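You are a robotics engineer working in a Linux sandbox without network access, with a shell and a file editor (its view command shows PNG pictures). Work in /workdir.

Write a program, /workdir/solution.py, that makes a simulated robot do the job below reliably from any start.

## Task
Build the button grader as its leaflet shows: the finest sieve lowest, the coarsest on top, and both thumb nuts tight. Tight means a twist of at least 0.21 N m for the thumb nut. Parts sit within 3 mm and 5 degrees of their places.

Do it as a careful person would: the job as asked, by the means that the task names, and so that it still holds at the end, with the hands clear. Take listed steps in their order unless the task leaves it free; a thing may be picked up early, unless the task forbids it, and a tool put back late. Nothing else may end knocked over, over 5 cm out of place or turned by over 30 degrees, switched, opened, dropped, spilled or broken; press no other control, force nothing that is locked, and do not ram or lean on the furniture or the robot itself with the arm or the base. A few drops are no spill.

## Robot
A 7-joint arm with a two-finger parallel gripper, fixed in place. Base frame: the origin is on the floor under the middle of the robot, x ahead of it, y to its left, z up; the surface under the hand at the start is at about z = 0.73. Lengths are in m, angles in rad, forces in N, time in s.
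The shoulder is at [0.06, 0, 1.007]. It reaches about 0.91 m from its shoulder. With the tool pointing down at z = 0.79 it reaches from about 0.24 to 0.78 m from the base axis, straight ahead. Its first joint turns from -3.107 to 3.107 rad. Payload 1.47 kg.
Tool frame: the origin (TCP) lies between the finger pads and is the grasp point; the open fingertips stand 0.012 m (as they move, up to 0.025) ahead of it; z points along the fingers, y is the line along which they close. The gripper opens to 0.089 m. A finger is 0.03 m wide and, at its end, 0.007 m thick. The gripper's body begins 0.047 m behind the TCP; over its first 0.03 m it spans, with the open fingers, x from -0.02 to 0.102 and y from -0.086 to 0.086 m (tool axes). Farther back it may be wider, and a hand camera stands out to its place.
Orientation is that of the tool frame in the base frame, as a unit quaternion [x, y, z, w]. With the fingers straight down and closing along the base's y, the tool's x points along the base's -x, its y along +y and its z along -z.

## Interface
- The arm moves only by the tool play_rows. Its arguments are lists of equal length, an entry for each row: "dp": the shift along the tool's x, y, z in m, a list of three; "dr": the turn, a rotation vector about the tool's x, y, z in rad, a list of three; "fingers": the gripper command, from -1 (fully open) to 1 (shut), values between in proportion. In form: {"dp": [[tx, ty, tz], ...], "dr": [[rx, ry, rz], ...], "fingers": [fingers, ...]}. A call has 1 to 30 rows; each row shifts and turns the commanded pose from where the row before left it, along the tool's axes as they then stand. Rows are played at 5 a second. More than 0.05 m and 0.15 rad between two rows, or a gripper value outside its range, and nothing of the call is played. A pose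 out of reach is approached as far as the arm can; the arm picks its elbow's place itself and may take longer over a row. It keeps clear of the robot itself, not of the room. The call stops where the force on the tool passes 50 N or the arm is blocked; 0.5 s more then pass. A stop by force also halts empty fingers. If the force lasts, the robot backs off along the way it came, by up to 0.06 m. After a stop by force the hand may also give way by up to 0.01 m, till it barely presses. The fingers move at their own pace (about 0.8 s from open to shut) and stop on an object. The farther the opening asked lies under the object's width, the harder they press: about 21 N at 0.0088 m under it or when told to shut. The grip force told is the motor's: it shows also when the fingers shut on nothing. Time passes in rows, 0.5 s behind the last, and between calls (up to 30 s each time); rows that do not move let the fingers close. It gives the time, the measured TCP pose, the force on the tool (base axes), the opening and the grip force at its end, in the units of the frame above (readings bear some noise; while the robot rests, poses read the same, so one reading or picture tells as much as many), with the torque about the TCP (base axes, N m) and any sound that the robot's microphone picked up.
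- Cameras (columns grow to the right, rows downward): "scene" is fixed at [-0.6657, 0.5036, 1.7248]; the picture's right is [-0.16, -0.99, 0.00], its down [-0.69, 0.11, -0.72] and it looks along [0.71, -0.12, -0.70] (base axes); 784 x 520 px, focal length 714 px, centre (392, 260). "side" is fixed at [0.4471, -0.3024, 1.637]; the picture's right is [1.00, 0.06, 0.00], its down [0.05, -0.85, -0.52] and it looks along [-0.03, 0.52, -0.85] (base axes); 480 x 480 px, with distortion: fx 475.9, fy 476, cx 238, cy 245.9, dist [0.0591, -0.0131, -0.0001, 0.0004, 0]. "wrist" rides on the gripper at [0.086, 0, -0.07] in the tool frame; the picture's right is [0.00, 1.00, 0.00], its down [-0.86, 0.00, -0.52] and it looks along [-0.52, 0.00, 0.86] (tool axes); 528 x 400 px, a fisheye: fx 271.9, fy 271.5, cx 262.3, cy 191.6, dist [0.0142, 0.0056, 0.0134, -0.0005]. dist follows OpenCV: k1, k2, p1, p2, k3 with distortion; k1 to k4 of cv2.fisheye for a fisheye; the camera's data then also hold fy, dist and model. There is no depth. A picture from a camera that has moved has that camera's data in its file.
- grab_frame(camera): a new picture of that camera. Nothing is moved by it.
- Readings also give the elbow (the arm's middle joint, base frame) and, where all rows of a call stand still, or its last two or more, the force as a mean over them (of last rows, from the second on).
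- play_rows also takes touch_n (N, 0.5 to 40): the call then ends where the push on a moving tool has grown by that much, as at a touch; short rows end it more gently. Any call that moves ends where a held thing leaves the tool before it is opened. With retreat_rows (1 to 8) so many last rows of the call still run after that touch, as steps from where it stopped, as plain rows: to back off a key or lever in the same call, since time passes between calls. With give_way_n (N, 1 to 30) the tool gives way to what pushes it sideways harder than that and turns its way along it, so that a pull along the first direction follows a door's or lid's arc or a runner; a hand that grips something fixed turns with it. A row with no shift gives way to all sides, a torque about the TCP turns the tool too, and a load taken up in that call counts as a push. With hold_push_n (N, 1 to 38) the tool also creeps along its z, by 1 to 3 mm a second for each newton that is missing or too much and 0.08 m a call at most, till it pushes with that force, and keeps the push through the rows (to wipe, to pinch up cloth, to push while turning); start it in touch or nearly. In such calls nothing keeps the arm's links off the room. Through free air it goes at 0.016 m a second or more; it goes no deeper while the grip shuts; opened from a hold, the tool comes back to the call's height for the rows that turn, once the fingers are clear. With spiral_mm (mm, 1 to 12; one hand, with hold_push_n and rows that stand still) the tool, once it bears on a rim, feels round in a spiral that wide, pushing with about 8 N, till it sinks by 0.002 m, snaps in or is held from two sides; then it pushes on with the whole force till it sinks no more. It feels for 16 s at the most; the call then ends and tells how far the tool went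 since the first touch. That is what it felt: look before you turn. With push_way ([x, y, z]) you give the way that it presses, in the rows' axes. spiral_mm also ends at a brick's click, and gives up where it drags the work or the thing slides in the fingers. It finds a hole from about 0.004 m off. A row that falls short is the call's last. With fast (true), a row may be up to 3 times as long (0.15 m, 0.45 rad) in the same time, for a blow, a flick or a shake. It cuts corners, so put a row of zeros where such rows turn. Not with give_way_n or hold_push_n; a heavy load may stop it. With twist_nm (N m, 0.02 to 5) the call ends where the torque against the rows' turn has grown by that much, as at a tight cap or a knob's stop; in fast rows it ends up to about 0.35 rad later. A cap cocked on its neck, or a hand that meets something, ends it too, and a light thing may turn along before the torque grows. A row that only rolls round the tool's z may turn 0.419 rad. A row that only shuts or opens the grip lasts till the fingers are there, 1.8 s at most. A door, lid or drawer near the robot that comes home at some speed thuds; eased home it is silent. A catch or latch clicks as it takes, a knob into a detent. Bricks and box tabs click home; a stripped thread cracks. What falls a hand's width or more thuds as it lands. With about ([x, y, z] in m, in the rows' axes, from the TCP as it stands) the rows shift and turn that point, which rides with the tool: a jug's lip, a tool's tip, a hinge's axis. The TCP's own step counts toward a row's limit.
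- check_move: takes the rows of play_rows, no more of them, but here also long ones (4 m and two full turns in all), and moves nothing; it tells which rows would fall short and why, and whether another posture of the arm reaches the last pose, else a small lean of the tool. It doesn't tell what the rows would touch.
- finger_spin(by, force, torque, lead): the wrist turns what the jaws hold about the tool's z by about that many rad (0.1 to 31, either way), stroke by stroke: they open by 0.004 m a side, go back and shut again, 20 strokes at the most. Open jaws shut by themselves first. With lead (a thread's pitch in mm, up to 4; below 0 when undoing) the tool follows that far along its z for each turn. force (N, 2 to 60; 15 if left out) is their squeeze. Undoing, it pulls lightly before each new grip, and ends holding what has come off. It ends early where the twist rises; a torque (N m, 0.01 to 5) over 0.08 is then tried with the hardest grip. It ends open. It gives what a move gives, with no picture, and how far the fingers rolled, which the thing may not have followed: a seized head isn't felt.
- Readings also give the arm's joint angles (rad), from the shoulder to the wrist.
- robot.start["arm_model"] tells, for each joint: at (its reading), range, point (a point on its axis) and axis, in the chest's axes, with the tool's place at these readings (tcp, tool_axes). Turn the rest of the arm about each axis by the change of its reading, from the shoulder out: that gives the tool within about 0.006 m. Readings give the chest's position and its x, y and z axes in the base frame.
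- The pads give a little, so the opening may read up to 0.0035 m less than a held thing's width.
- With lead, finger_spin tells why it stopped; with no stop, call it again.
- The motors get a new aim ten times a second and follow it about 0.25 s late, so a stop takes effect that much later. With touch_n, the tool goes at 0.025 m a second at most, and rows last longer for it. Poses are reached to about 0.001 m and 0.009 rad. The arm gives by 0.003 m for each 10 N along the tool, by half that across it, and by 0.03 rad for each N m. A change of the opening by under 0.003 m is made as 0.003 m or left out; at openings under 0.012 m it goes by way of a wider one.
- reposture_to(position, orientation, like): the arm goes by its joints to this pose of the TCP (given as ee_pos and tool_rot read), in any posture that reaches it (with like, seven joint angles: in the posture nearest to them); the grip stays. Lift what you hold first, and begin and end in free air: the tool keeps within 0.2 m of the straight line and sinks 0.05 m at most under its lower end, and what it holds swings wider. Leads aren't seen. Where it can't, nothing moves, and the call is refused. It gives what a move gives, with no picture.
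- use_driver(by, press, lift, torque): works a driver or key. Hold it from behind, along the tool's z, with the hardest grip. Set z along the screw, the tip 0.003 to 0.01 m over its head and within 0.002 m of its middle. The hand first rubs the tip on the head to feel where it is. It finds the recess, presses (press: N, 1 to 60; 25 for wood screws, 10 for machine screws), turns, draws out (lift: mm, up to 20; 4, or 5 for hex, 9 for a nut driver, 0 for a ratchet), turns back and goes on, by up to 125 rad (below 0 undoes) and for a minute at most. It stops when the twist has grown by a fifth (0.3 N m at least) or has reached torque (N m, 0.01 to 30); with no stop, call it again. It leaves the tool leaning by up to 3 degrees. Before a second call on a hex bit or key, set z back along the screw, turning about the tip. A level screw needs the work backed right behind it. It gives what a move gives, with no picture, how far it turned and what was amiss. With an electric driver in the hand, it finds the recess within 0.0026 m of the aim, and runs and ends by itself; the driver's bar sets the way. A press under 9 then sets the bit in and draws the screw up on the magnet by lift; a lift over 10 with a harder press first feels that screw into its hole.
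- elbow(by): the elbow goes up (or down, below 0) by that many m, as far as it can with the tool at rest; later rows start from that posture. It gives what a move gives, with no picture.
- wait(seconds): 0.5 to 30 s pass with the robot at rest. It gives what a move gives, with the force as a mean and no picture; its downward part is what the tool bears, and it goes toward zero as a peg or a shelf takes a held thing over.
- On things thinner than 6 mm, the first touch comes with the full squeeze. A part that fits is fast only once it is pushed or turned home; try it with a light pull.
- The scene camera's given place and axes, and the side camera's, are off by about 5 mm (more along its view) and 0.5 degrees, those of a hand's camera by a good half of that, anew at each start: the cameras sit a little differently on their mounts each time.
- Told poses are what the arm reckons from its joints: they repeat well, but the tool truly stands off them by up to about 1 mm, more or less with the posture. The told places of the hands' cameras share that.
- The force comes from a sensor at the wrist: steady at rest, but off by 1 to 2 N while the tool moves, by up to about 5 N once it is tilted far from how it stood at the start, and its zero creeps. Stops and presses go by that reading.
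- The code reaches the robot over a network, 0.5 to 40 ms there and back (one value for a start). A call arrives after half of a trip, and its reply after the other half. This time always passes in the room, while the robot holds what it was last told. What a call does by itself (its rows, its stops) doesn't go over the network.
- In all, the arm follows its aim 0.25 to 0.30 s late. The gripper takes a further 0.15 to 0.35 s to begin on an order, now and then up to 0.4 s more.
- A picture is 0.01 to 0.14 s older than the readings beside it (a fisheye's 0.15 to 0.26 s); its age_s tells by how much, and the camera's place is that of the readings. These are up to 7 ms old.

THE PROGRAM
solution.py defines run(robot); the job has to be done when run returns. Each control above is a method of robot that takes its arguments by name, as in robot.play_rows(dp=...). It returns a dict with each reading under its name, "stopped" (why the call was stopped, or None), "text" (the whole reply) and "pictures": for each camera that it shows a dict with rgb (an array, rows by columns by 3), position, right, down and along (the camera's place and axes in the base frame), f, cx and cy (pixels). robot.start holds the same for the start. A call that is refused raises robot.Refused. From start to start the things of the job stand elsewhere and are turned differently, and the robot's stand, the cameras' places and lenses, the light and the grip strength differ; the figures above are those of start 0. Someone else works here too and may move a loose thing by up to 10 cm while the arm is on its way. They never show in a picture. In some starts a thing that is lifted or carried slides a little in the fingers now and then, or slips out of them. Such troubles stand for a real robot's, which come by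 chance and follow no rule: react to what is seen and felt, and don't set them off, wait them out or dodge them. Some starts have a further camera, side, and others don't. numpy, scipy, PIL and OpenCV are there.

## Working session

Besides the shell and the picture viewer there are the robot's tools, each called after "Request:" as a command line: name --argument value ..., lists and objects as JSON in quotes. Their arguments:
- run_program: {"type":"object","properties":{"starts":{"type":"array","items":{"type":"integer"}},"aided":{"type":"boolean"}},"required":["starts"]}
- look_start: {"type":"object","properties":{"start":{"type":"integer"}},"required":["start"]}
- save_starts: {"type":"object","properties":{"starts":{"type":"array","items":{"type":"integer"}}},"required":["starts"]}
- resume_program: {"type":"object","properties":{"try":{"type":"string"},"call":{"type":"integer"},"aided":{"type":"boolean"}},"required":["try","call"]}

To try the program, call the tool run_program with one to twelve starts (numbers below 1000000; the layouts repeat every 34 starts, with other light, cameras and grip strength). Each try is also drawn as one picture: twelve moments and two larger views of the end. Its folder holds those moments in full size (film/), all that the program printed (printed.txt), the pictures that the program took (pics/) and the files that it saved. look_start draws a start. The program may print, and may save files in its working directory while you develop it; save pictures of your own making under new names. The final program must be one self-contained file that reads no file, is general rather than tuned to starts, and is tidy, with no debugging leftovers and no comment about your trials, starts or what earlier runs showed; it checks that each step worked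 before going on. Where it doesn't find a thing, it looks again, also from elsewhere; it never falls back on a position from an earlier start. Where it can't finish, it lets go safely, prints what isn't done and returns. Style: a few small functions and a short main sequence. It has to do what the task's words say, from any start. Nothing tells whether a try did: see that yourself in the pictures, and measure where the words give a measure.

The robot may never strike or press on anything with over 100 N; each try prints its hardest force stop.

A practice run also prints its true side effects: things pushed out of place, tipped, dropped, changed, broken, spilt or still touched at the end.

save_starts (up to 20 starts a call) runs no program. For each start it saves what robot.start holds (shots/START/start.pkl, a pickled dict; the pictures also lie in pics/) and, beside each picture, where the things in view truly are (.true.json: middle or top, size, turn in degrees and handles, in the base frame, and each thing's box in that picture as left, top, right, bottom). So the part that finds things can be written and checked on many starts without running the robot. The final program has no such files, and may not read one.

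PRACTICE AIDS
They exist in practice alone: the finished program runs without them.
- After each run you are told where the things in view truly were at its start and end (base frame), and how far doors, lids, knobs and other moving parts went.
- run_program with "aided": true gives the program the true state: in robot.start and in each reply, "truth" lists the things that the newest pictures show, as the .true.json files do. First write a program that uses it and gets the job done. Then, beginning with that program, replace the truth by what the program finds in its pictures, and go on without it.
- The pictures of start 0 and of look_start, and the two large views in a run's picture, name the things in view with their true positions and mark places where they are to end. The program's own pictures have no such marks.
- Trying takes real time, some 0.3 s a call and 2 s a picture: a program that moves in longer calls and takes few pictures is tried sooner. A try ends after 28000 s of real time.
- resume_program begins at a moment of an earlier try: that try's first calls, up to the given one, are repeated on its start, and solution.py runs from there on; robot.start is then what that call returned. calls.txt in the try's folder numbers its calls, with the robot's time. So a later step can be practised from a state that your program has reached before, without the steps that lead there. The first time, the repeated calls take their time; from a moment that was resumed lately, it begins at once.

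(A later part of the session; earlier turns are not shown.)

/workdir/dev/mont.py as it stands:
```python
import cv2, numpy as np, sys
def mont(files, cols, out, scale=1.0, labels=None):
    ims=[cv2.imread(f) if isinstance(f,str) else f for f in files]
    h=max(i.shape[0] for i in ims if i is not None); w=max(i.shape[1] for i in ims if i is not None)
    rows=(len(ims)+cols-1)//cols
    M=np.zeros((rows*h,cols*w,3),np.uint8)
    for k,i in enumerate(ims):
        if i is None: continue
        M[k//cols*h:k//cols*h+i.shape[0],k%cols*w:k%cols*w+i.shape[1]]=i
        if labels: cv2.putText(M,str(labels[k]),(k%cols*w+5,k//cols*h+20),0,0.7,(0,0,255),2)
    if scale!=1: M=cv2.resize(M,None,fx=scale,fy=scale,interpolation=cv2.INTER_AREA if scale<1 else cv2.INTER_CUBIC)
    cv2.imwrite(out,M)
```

View /workdir/dev/a.png

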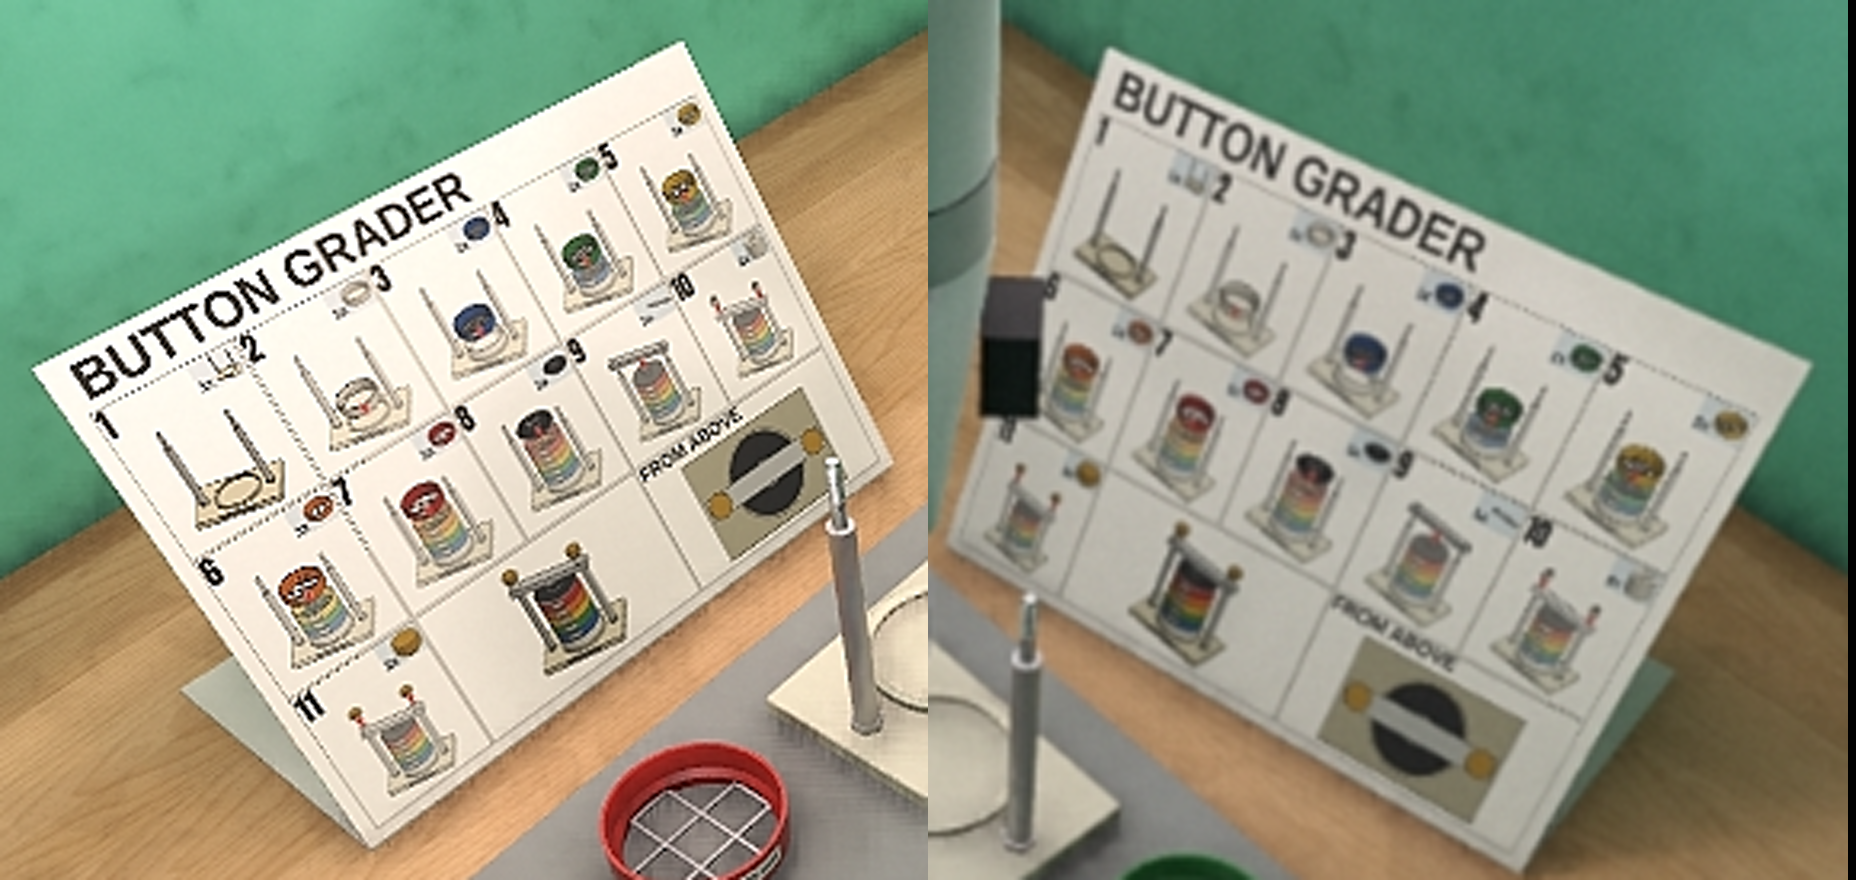

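```bash
cd /workdir; cat > dev/lib0.py <<'E'
import numpy as np, cv2, time, pickle
from scipy.spatial.transform import Rotation as Rot
def tool(yaw, lean=0.0):
    """camera looks horizontally along yaw; lean>0 swings the fingers toward the look direction"""
    R=Rot.from_euler('z',yaw).as_matrix()@np.diag([-1.,1,-1])
    return R@Rot.from_euler('y',-lean).as_matrix()
class Arm:
    def __init__(s,robot):
        s.r=robot; s.last=robot.start; s.f=-1.0; s.sync()
    def sync(s):
        s.p=np.array(s.last['ee_pos'],float); s.R=Rot.from_quat(s.last['tool_rot']).as_matrix()
    def rows(s,p,R,step=0.045,ang=0.14):
        d=np.array(p)-s.p; rv=Rot.from_matrix(s.R.T@R).as_rotvec()
        n=int(max(1,np.ceil(np.linalg.norm(d)/step),np.ceil(np.linalg.norm(rv)/ang)))
        dp=[];dr=[];Rc=s.R.copy()
        for i in range(n):
            dp.append((Rc.T@d/n).tolist()); dr.append((rv/n).tolist()); Rc=Rc@Rot.from_rotvec(rv/n).as_matrix()
        return dp,dr
    def go(s,p,R=None,f=None,step=0.045,**k):
        if R is None: R=s.R
        if f is not None: s.f=f
        dp,dr=s.rows(p,R,step)
        for i in range(0,len(dp),30):
            t=time.time()
            s.last=s.r.play_rows(dp=dp[i:i+30],dr=dr[i:i+30],fingers=[s.f]*len(dp[i:i+30]),**k)
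            if s.last['stopped']: break
        s.sync()
        print('go',np.round(p,4),'->',s.p,'err',np.round((s.p-p)*1000,1),np.round(np.degrees(Rot.from_matrix(s.R.T@R).as_rotvec()),2),s.last['stopped'],list(s.last.get('pictures',{})),'q',s.last['joint angles'],'F',s.last['ft_force'],'w',s.last['width'],'t',s.last['time_s'],round(time.time()-t,2))
        return s.last
E
cat dev/lib0.py > solution.py; cat >> solution.py <<'E'
def run(robot):
    A=Arm(robot); shots=[]
    def view(target,yaw,down,dist):
        R=tool(yaw,np.pi/2-down-0.5437)
        al=R@np.array([-0.5174,0,0.8557])
        c=np.array(target)-al*dist
        p=c-R@np.array([0.086,0,-0.07])
        A.go(p,R)
        t=time.time(); g=robot.grab_frame(camera='wrist'); print('grab',time.time()-t, g.keys())
        shots.append(g)
    r=A.go(A.p+[0,0,0.02]); print(r['text'])
    print(robot.check_move(dp=[[0,0,0.1],[-0.6,0,0]],dr=[[0,0,0],[0,0,0]],fingers=[-1,-1]))
    n=np.array([np.cos(np.radians(56)),np.sin(np.radians(56)),0]); e=np.array([n[1],-n[0],0])
    c=np.array([0.61,0.544,0.863])
    A.go([0.42,0.36,1.09],tool(np.radians(35)))
    view(c+[0,0,0.02],np.radians(40),np.radians(45),0.33)
    view(c+e*0.1+[0,0,0.05],np.radians(35),np.radians(45),0.22)
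    view(c-e*0.1+[0,0,0.05],np.radians(40),np.radians(48),0.23)
    A.go([0.42,0.30,1.1],tool(np.radians(20)))
    A.go([0.375,0.15,1.0],tool(np.radians(0)))
    view([0.375,0.15,0.755],0.0,np.radians(59),0.17)
    view([0.526,0.11,0.747],0.0,np.radians(59),0.15)
    view([0.629,0.112,0.749],0.0,np.radians(59),0.15)
    view([0.709,0.206,0.753],0.0,np.radians(50),0.19)
    A.go([0.5,0.1,0.9],tool(np.radians(0)))
    view([0.375,0.15,0.755],np.radians(10),np.radians(35),0.19)
    A.go([0.3,0.15,0.9],tool(np.radians(0)))
    view([0.279,0.279,0.758],np.radians(30),np.radians(45),0.2)
    view([0.112,0.385,0.753],np.radians(45),np.radians(59),0.17)
    view([0.025,0.532,0.753],np.radians(60),np.radians(40),0.19)
    pickle.dump(shots,open('shots.pkl','wb'))
E
```

```text
(no output)
```

Request:
run_program --starts '[0]' --aided true

```text
start 0: the program ran to its end; ended at 29 s after 29 calls; force stops 0; side effects: none; picture: runs/003_start0/film.png
truly, at the start (base frame, m): catch pan middle [0.709, 0.206, 0.753], turned 129.0 degrees; blue sieve middle [0.112, 0.385, 0.753], turned -42.0 degrees; green sieve middle [0.537, 0.276, 0.753], turned -45.0 degrees; yellow sieve middle [0.18, 0.633, 0.753], turned -45.0 degrees; orange sieve middle [0.375, 0.15, 0.753], turned -41.0 degrees; red sieve middle [0.276, 0.537, 0.753], turned -45.0 degrees; sieve cover middle [0.025, 0.532, 0.753], turned 173.0 degrees; clamp bar middle [0.279, 0.279, 0.758], turned -45.0 degrees; spacer collar middle [0.526, 0.11, 0.747], turned -31.0 degrees; spacer collar middle [0.577, 0.187, 0.747], turned -44.0 degrees; thumb nut middle [0.629, 0.112, 0.749], turned -105.0 degrees; thumb nut middle [0.58, -0.05, 0.74], turned 28.0 degrees; grader base middle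 [0.389, 0.389, 0.846], turned -45.0 degrees; grader board middle [0.354, 0.354, 0.74], turned -45.0 degrees; button grader leaflet middle [0.61, 0.544, 0.863], turned -34.0 degrees
truly, at the end (base frame, m): catch pan middle [0.709, 0.206, 0.753], turned 129.0 degrees; blue sieve middle [0.112, 0.385, 0.753], turned -42.0 degrees; green sieve middle [0.537, 0.276, 0.753], turned -45.0 degrees; yellow sieve middle [0.18, 0.633, 0.753], turned -45.0 degrees; orange sieve middle [0.375, 0.15, 0.753], turned -41.0 degrees; red sieve middle [0.276, 0.537, 0.753], turned -45.0 degrees; sieve cover middle [0.025, 0.532, 0.753], turned 173.0 degrees; clamp bar middle [0.279, 0.279, 0.758], turned -45.0 degrees; spacer collar middle [0.526, 0.11, 0.747], turned -31.0 degrees; spacer collar middle [0.577, 0.187, 0.747], turned -44.0 degrees; thumb nut middle [0.629, 0.112, 0.749], turned -105.0 degrees; thumb nut middle [0.58, -0.05, 0.74], turned 28.0 degrees; grader board middle [0.354, 0.354, 0.74], turned -45.0 degrees; grader base middle [0.389, 0.389, 0.846], turned -45.0 degrees
66, -0.016, 2.66, -0.003, 0.649, -2.688] F [0.1, -0.2, -0.1] w 0.0887 t 14.0 0.4
grab 0.47327136993408203 dict_keys(['stopped', 'text', 'taken', 'truth', 'pictures'])
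go [0.5345 0.11   0.8053] -> [0.5364 0.1107 0.8047] err [ 1.9  0.7 -0.6] [-0.   -0.31  0.34] None [] q [0.321, 0.312, -0.094, 2.152, 0.049, 0.689, -2.957] F [0.3, 0.1, -0.1] w 0.0887 t 15.3 0.39
grab 0.5295305252075195 dict_keys(['stopped', 'text', 'taken', 'truth', 'pictures'])
go [0.6375 0.112  0.8073] -> [0.6364 0.1112 0.8084] err [-1.1 -0.8  1.1] [-0.23  0.5  -0.23] None [] q [0.26, 0.572, -0.079, 1.728, 0.052, 0.838, -2.979] F [0.1, 0.0, -0.4] w 0.0887 t 17.3 0.54
grab 0.5415489673614502 dict_keys(['stopped', 'text', 'taken', 'truth', 'pictures'])
go [0.6826 0.206  0.8426] -> [0.6835 0.2048 0.8435] err [ 0.9 -1.2  0.9] [ 0.11 -0.02 -0.01] None [] q [0.403, 0.654, -0.093, 1.524, 0.012, 0.819, -2.817] F [0.6, -0.7, -0.4] w 0.0887 t 19.2 0.53
grab 0.45148229598999023 dict_keys(['stopped', 'text', 'taken', 'truth', 'pictures'])
go [0.5 0.1 0.9] -> [0.5003 0.1013 0.8997] err [ 0.3  1.3 -0.3] [ 0.11 -0.11  0.11] None [] q [0.314, 0.024, -0.089, 2.218, 0.005, 0.901, -2.922] F [0.2, -0.1, -0.2] w 0.0887 t 21.5 0.61
go [0.3271 0.1415 0.8347] -> [0.326  0.1407 0.8343] err [-1.1 -0.8 -0.4] [-0.37 -0.01 -0.07] None [] q [0.342, -0.562, 0.223, 3.135, -0.222, 0.175, -2.55] F [-0.2, -0.2, -0.2] w 0.0887 t 23.1 0.43
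grab 0.7152609825134277 dict_keys(['stopped', 'text', 'taken', 'truth', 'pictures'])
go [0.3  0.15 0.9 ] -> [0.3007 0.1499 0.9003] err [ 0.7 -0.1  0.3] [0.34 0.11 0.23] None [] q [0.543, -0.586, 0.012, 2.77, 0.01, 0.955, -2.599] F [0.1, -0.2, -0.4] w 0.0887 t 24.4 0.41
go [0.2433 0.2584 0.852 ] -> [0.2429 0.2583 0.8525] err [-0.4 -0.1  0.5] [-0.12 -0.2  -0.23] None [] q [0.803, -0.487, 0.232, 2.925, -0.01, 0.482, -2.632] F [0.3, -0.8, -0.2] w 0.0887 t 26.0 0.44
grab 0.5287661552429199 dict_keys(['stopped', 'text', 'taken', 'truth', 'pictures'])
go [0.1108 0.3838 0.8285] -> [0.1098 0.3835 0.8286] err [-1.  -0.3  0.1] [-0.06  0.    0.39] None [] q [1.011, -0.035, 0.431, 2.525, 0.026, 0.653, -2.513] F [0.3, 0.0, -0.2] w 0.0887 t 27.5 0.43
grab 0.640225887298584 dict_keys(['stopped', 'text', 'taken', 'truth', 'pictures'])
go [0.0042 0.496  0.8366] -> [0.005  0.4962 0.837 ] err [0.8 0.2 0.4] [ 0.1   0.25 -0.28] None [] q [1.218, 0.195, 0.496, 2.314, -0.679, 0.475, -1.908] F [0.4, -0.2, -0.2] w 0.0887 t 29.0 0.44
grab 0.7028684616088867 dict_keys(['stopped', 'text', 'taken', 'truth', 'pictures'])
```

```bash
cd /workdir; ls runs/003_start0 runs/003_start0/pics; head -c 3500 runs/003_start0/printed.txt; cat runs/003_start0/calls.txt | head -8; cd dev; python3 -c "
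import pickle,cv2
from mont import *
S=pickle.load(open('../runs/003_start0/shots.pkl','rb'))
ims=[cv2.resize(s['pictures']['wrist']['rgb'][:,:,::-1],None,fx=2,fy=2,interpolation=cv2.INTER_CUBIC) for s in S]
mont(ims[:3],2,'a.png'); mont(ims[3:7],2,'b.png'); mont(ims[7:],2,'c.png')
print(S[0]['text'][:600],S[0]['taken'])
"
```

```text
runs/003_start0:
calls.txt
film
film.png
pics
printed.txt
shots.pkl
solution.py

runs/003_start0/pics:
000_scene.json
000_scene.png
000_side.json
000_side.png
000_wrist.json
000_wrist.png
005_wrist.json
005_wrist.png
008_wrist.json
008_wrist.png
010_wrist.json
010_wrist.png
015_wrist.json
015_wrist.png
017_wrist.json
017_wrist.png
020_wrist.json
020_wrist.png
022_wrist.json
022_wrist.png
026_wrist.json
026_wrist.png
029_wrist.json
029_wrist.png
031_wrist.json
031_wrist.png
034_wrist.json
034_wrist.png
go [0.3877 0.2523 1.0904] -> [0.3877 0.2526 1.0901] err [ 0.   0.3 -0.3] [0. 0. 0.] None [] q [0.719, -0.218, -0.054, 1.918, -0.012, 1.442, -2.475] F [-0.2, 0.2, -0.1] w 0.0887 t 0.8 0.27
time_s: 0.8
ee_pos: [0.3877, 0.2526, 1.0901]
tool_rot: [0.0, 1.0, -0.001, 0.0]
ft_force: [-0.2, 0.2, -0.1]
moment: [-0.02, -0.03, 0.0]
width: 0.0887
grasp_force: 0.1
joint angles: [0.719, -0.218, -0.054, 1.918, -0.012, 1.442, -2.475]
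elbow: [0.0529, -0.0099, 1.3039]
joints allow a turn about the tool's z of: [5.585, -0.524]
chest position: [0.0001, 0.0001, 1.0071]
chest axes: [[1.0, 0.0, 0.0], [0.0, 1.0, 0.0], [0.0, 0.0, 1.0]]
{'stopped': None, 'text': 'would fall short: row 2 (row 2: the arm is stretched; short by 0.294 m and 0.0 rad; no clear posture reaches the last pose from here)', 'would fall short': 'row 2 (row 2: the arm is stretched; short by 0.294 m and 0.0 rad; no clear posture reaches the last pose from here)', 'truth': [{'name': 'catch pan', 'centre': [0.709, 0.206, 0.753], 'size': [0.101, 0.101, 0.028], 'yaw': 129.0, 'tilt': 0, 'foot_top_z': [0.739, 0.767]}, {'name': 'blue sieve', 'centre': [0.112, 0.385, 0.753], 'size': [0.101, 0.101, 0.028], 'yaw': -42.0, 'tilt': 0, 'foot_top_z': [0.739, 0.767]}, {'name': 'green sieve', 'centre': [0.537, 0.276, 0.753], 'size': [0.101, 0.101, 0.028], 'yaw': -45.0, 'tilt': 0, 'foot_top_z': [0.739, 0.767]}, {'name': 'yellow sieve', 'centre': [0.18, 0.633, 0.753], 'size': [0.101, 0.101, 0.028], 'yaw': -45.0, 'tilt': 0, 'foot_top_z': [0.739, 0.767]}, {'name': 'orange sieve', 'centre': [0.375, 0.15, 0.753], 'size': [0.101, 0.101, 0.028], 'yaw': -41.0, 'tilt': 0, 'foot_top_z': [0.739, 0.767]}, {'name': 'red sieve', 'centre': [0.276, 0.537, 0.753], 'size': [0.101, 0.101, 0.028], 'yaw': -45.0, 'tilt': 0, 'foot_top_z': [0.739, 0.767]}, {'name': 'sieve cover', 'centre': [0.025, 0.532, 0.753], 'size': [0.1, 0.1, 0.028], 'yaw': 173.0, 'tilt': 0, 'foot_top_z': [0.739, 0.767]}, {'name': 'clamp bar', 'centre': [0.279, 0.279, 0.758], 'size': [0.18, 0.026, 0.014], 'yaw': -45.0, 'tilt': 0, 'foot_top_z': [0.751, 0.765]}, {'name': 'spacer collar', 'centre': [0.526, 0.11, 0.747], 'size': [0.022, 0.022, 0.016], 'yaw': -31.0, 'tilt': 0, 'foot_top_z': [0.739, 0.755]}, {'name':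 'spacer collar', 'centre': [0.577, 0.187, 0.747], 'size': [0.022, 0.022, 0.016], 'yaw': -44.0, 'tilt': 0, 'foot_top_z': [0.739, 0.755]}, {'name': 'thumb nut', 'centre': [0.629, 0.112, 0.749], 'size': [0.03, 0.03, 0.02], 'yaw': -105.0, 'tilt': 0, 'foot_top_z': [0.739, 0.759]}, {'name': 'thumb nut', 'centre': [0.58, -0.05, 0.74], 'size': [0.03, 0.03, 0.02], 'yaw': 28.0, 'tilt': 0, 'foot_top_z': [0.73, 0.75]}, {'name': 'grader base', 'centre': [0.389, 0.389, 0.846], 'size': [0.19, 0.125, 0.214], 'yaw': -45.0, 'tilt': 0, 'foot_top_z': [0.739, 0.953]}, {'name': 'grader board', 'centre': [0.354, 0.354, 0.74], 'size': [0.84, 0.32, 0.021], 'yaw': -45.0, 'tilt': 0, 'foot_top_z': [0.73, 0.751]}], 'pictures': {}}
go [0.42 0.36 1.09] -> [0.4202 0.3594 1.091 ] err [ 0.2 -0.6  1. ] [ 0.14 -0.07 -0.09] None [] q [0.782, 0.112, 0.002, 1.552, 0.002, 1.478, -2.969] F [0.1, -0.1, 0.7] w 0.0887 t 2.3 0.43
go [0.508  0.4584 1.0689] -> [0.5085 0.4584 1.0691] err [ 0.5 -0.   0.2] [-0.3   0.09  0.08] None [] q [0.784, 0.386, 0.031, 1.318, -0.047, 1.199, -3.016] F [0.0, 0.3, -0.4] w 0.0887 t 4.2 0.45
grab 0.7340667247772217 dict_keys(['stopped', 'text', 'taken', 'truth', 'pictures'])
go [0.6476 0.4563 1.0212] -> [0.6375 0.4558 1.0229] err [-10.1  -0.5   1.7] [ 0.4  -0.12  0.25] N1 0.8 s play_rows
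2 0.8 s check_move
3 2.3 s play_rows
4 4.2 s play_rows
5 4.2 s grab_frame
6 5.8 s play_rows
7 5.8 s grab_frame
8 8.2 s play_rows
taken 
```

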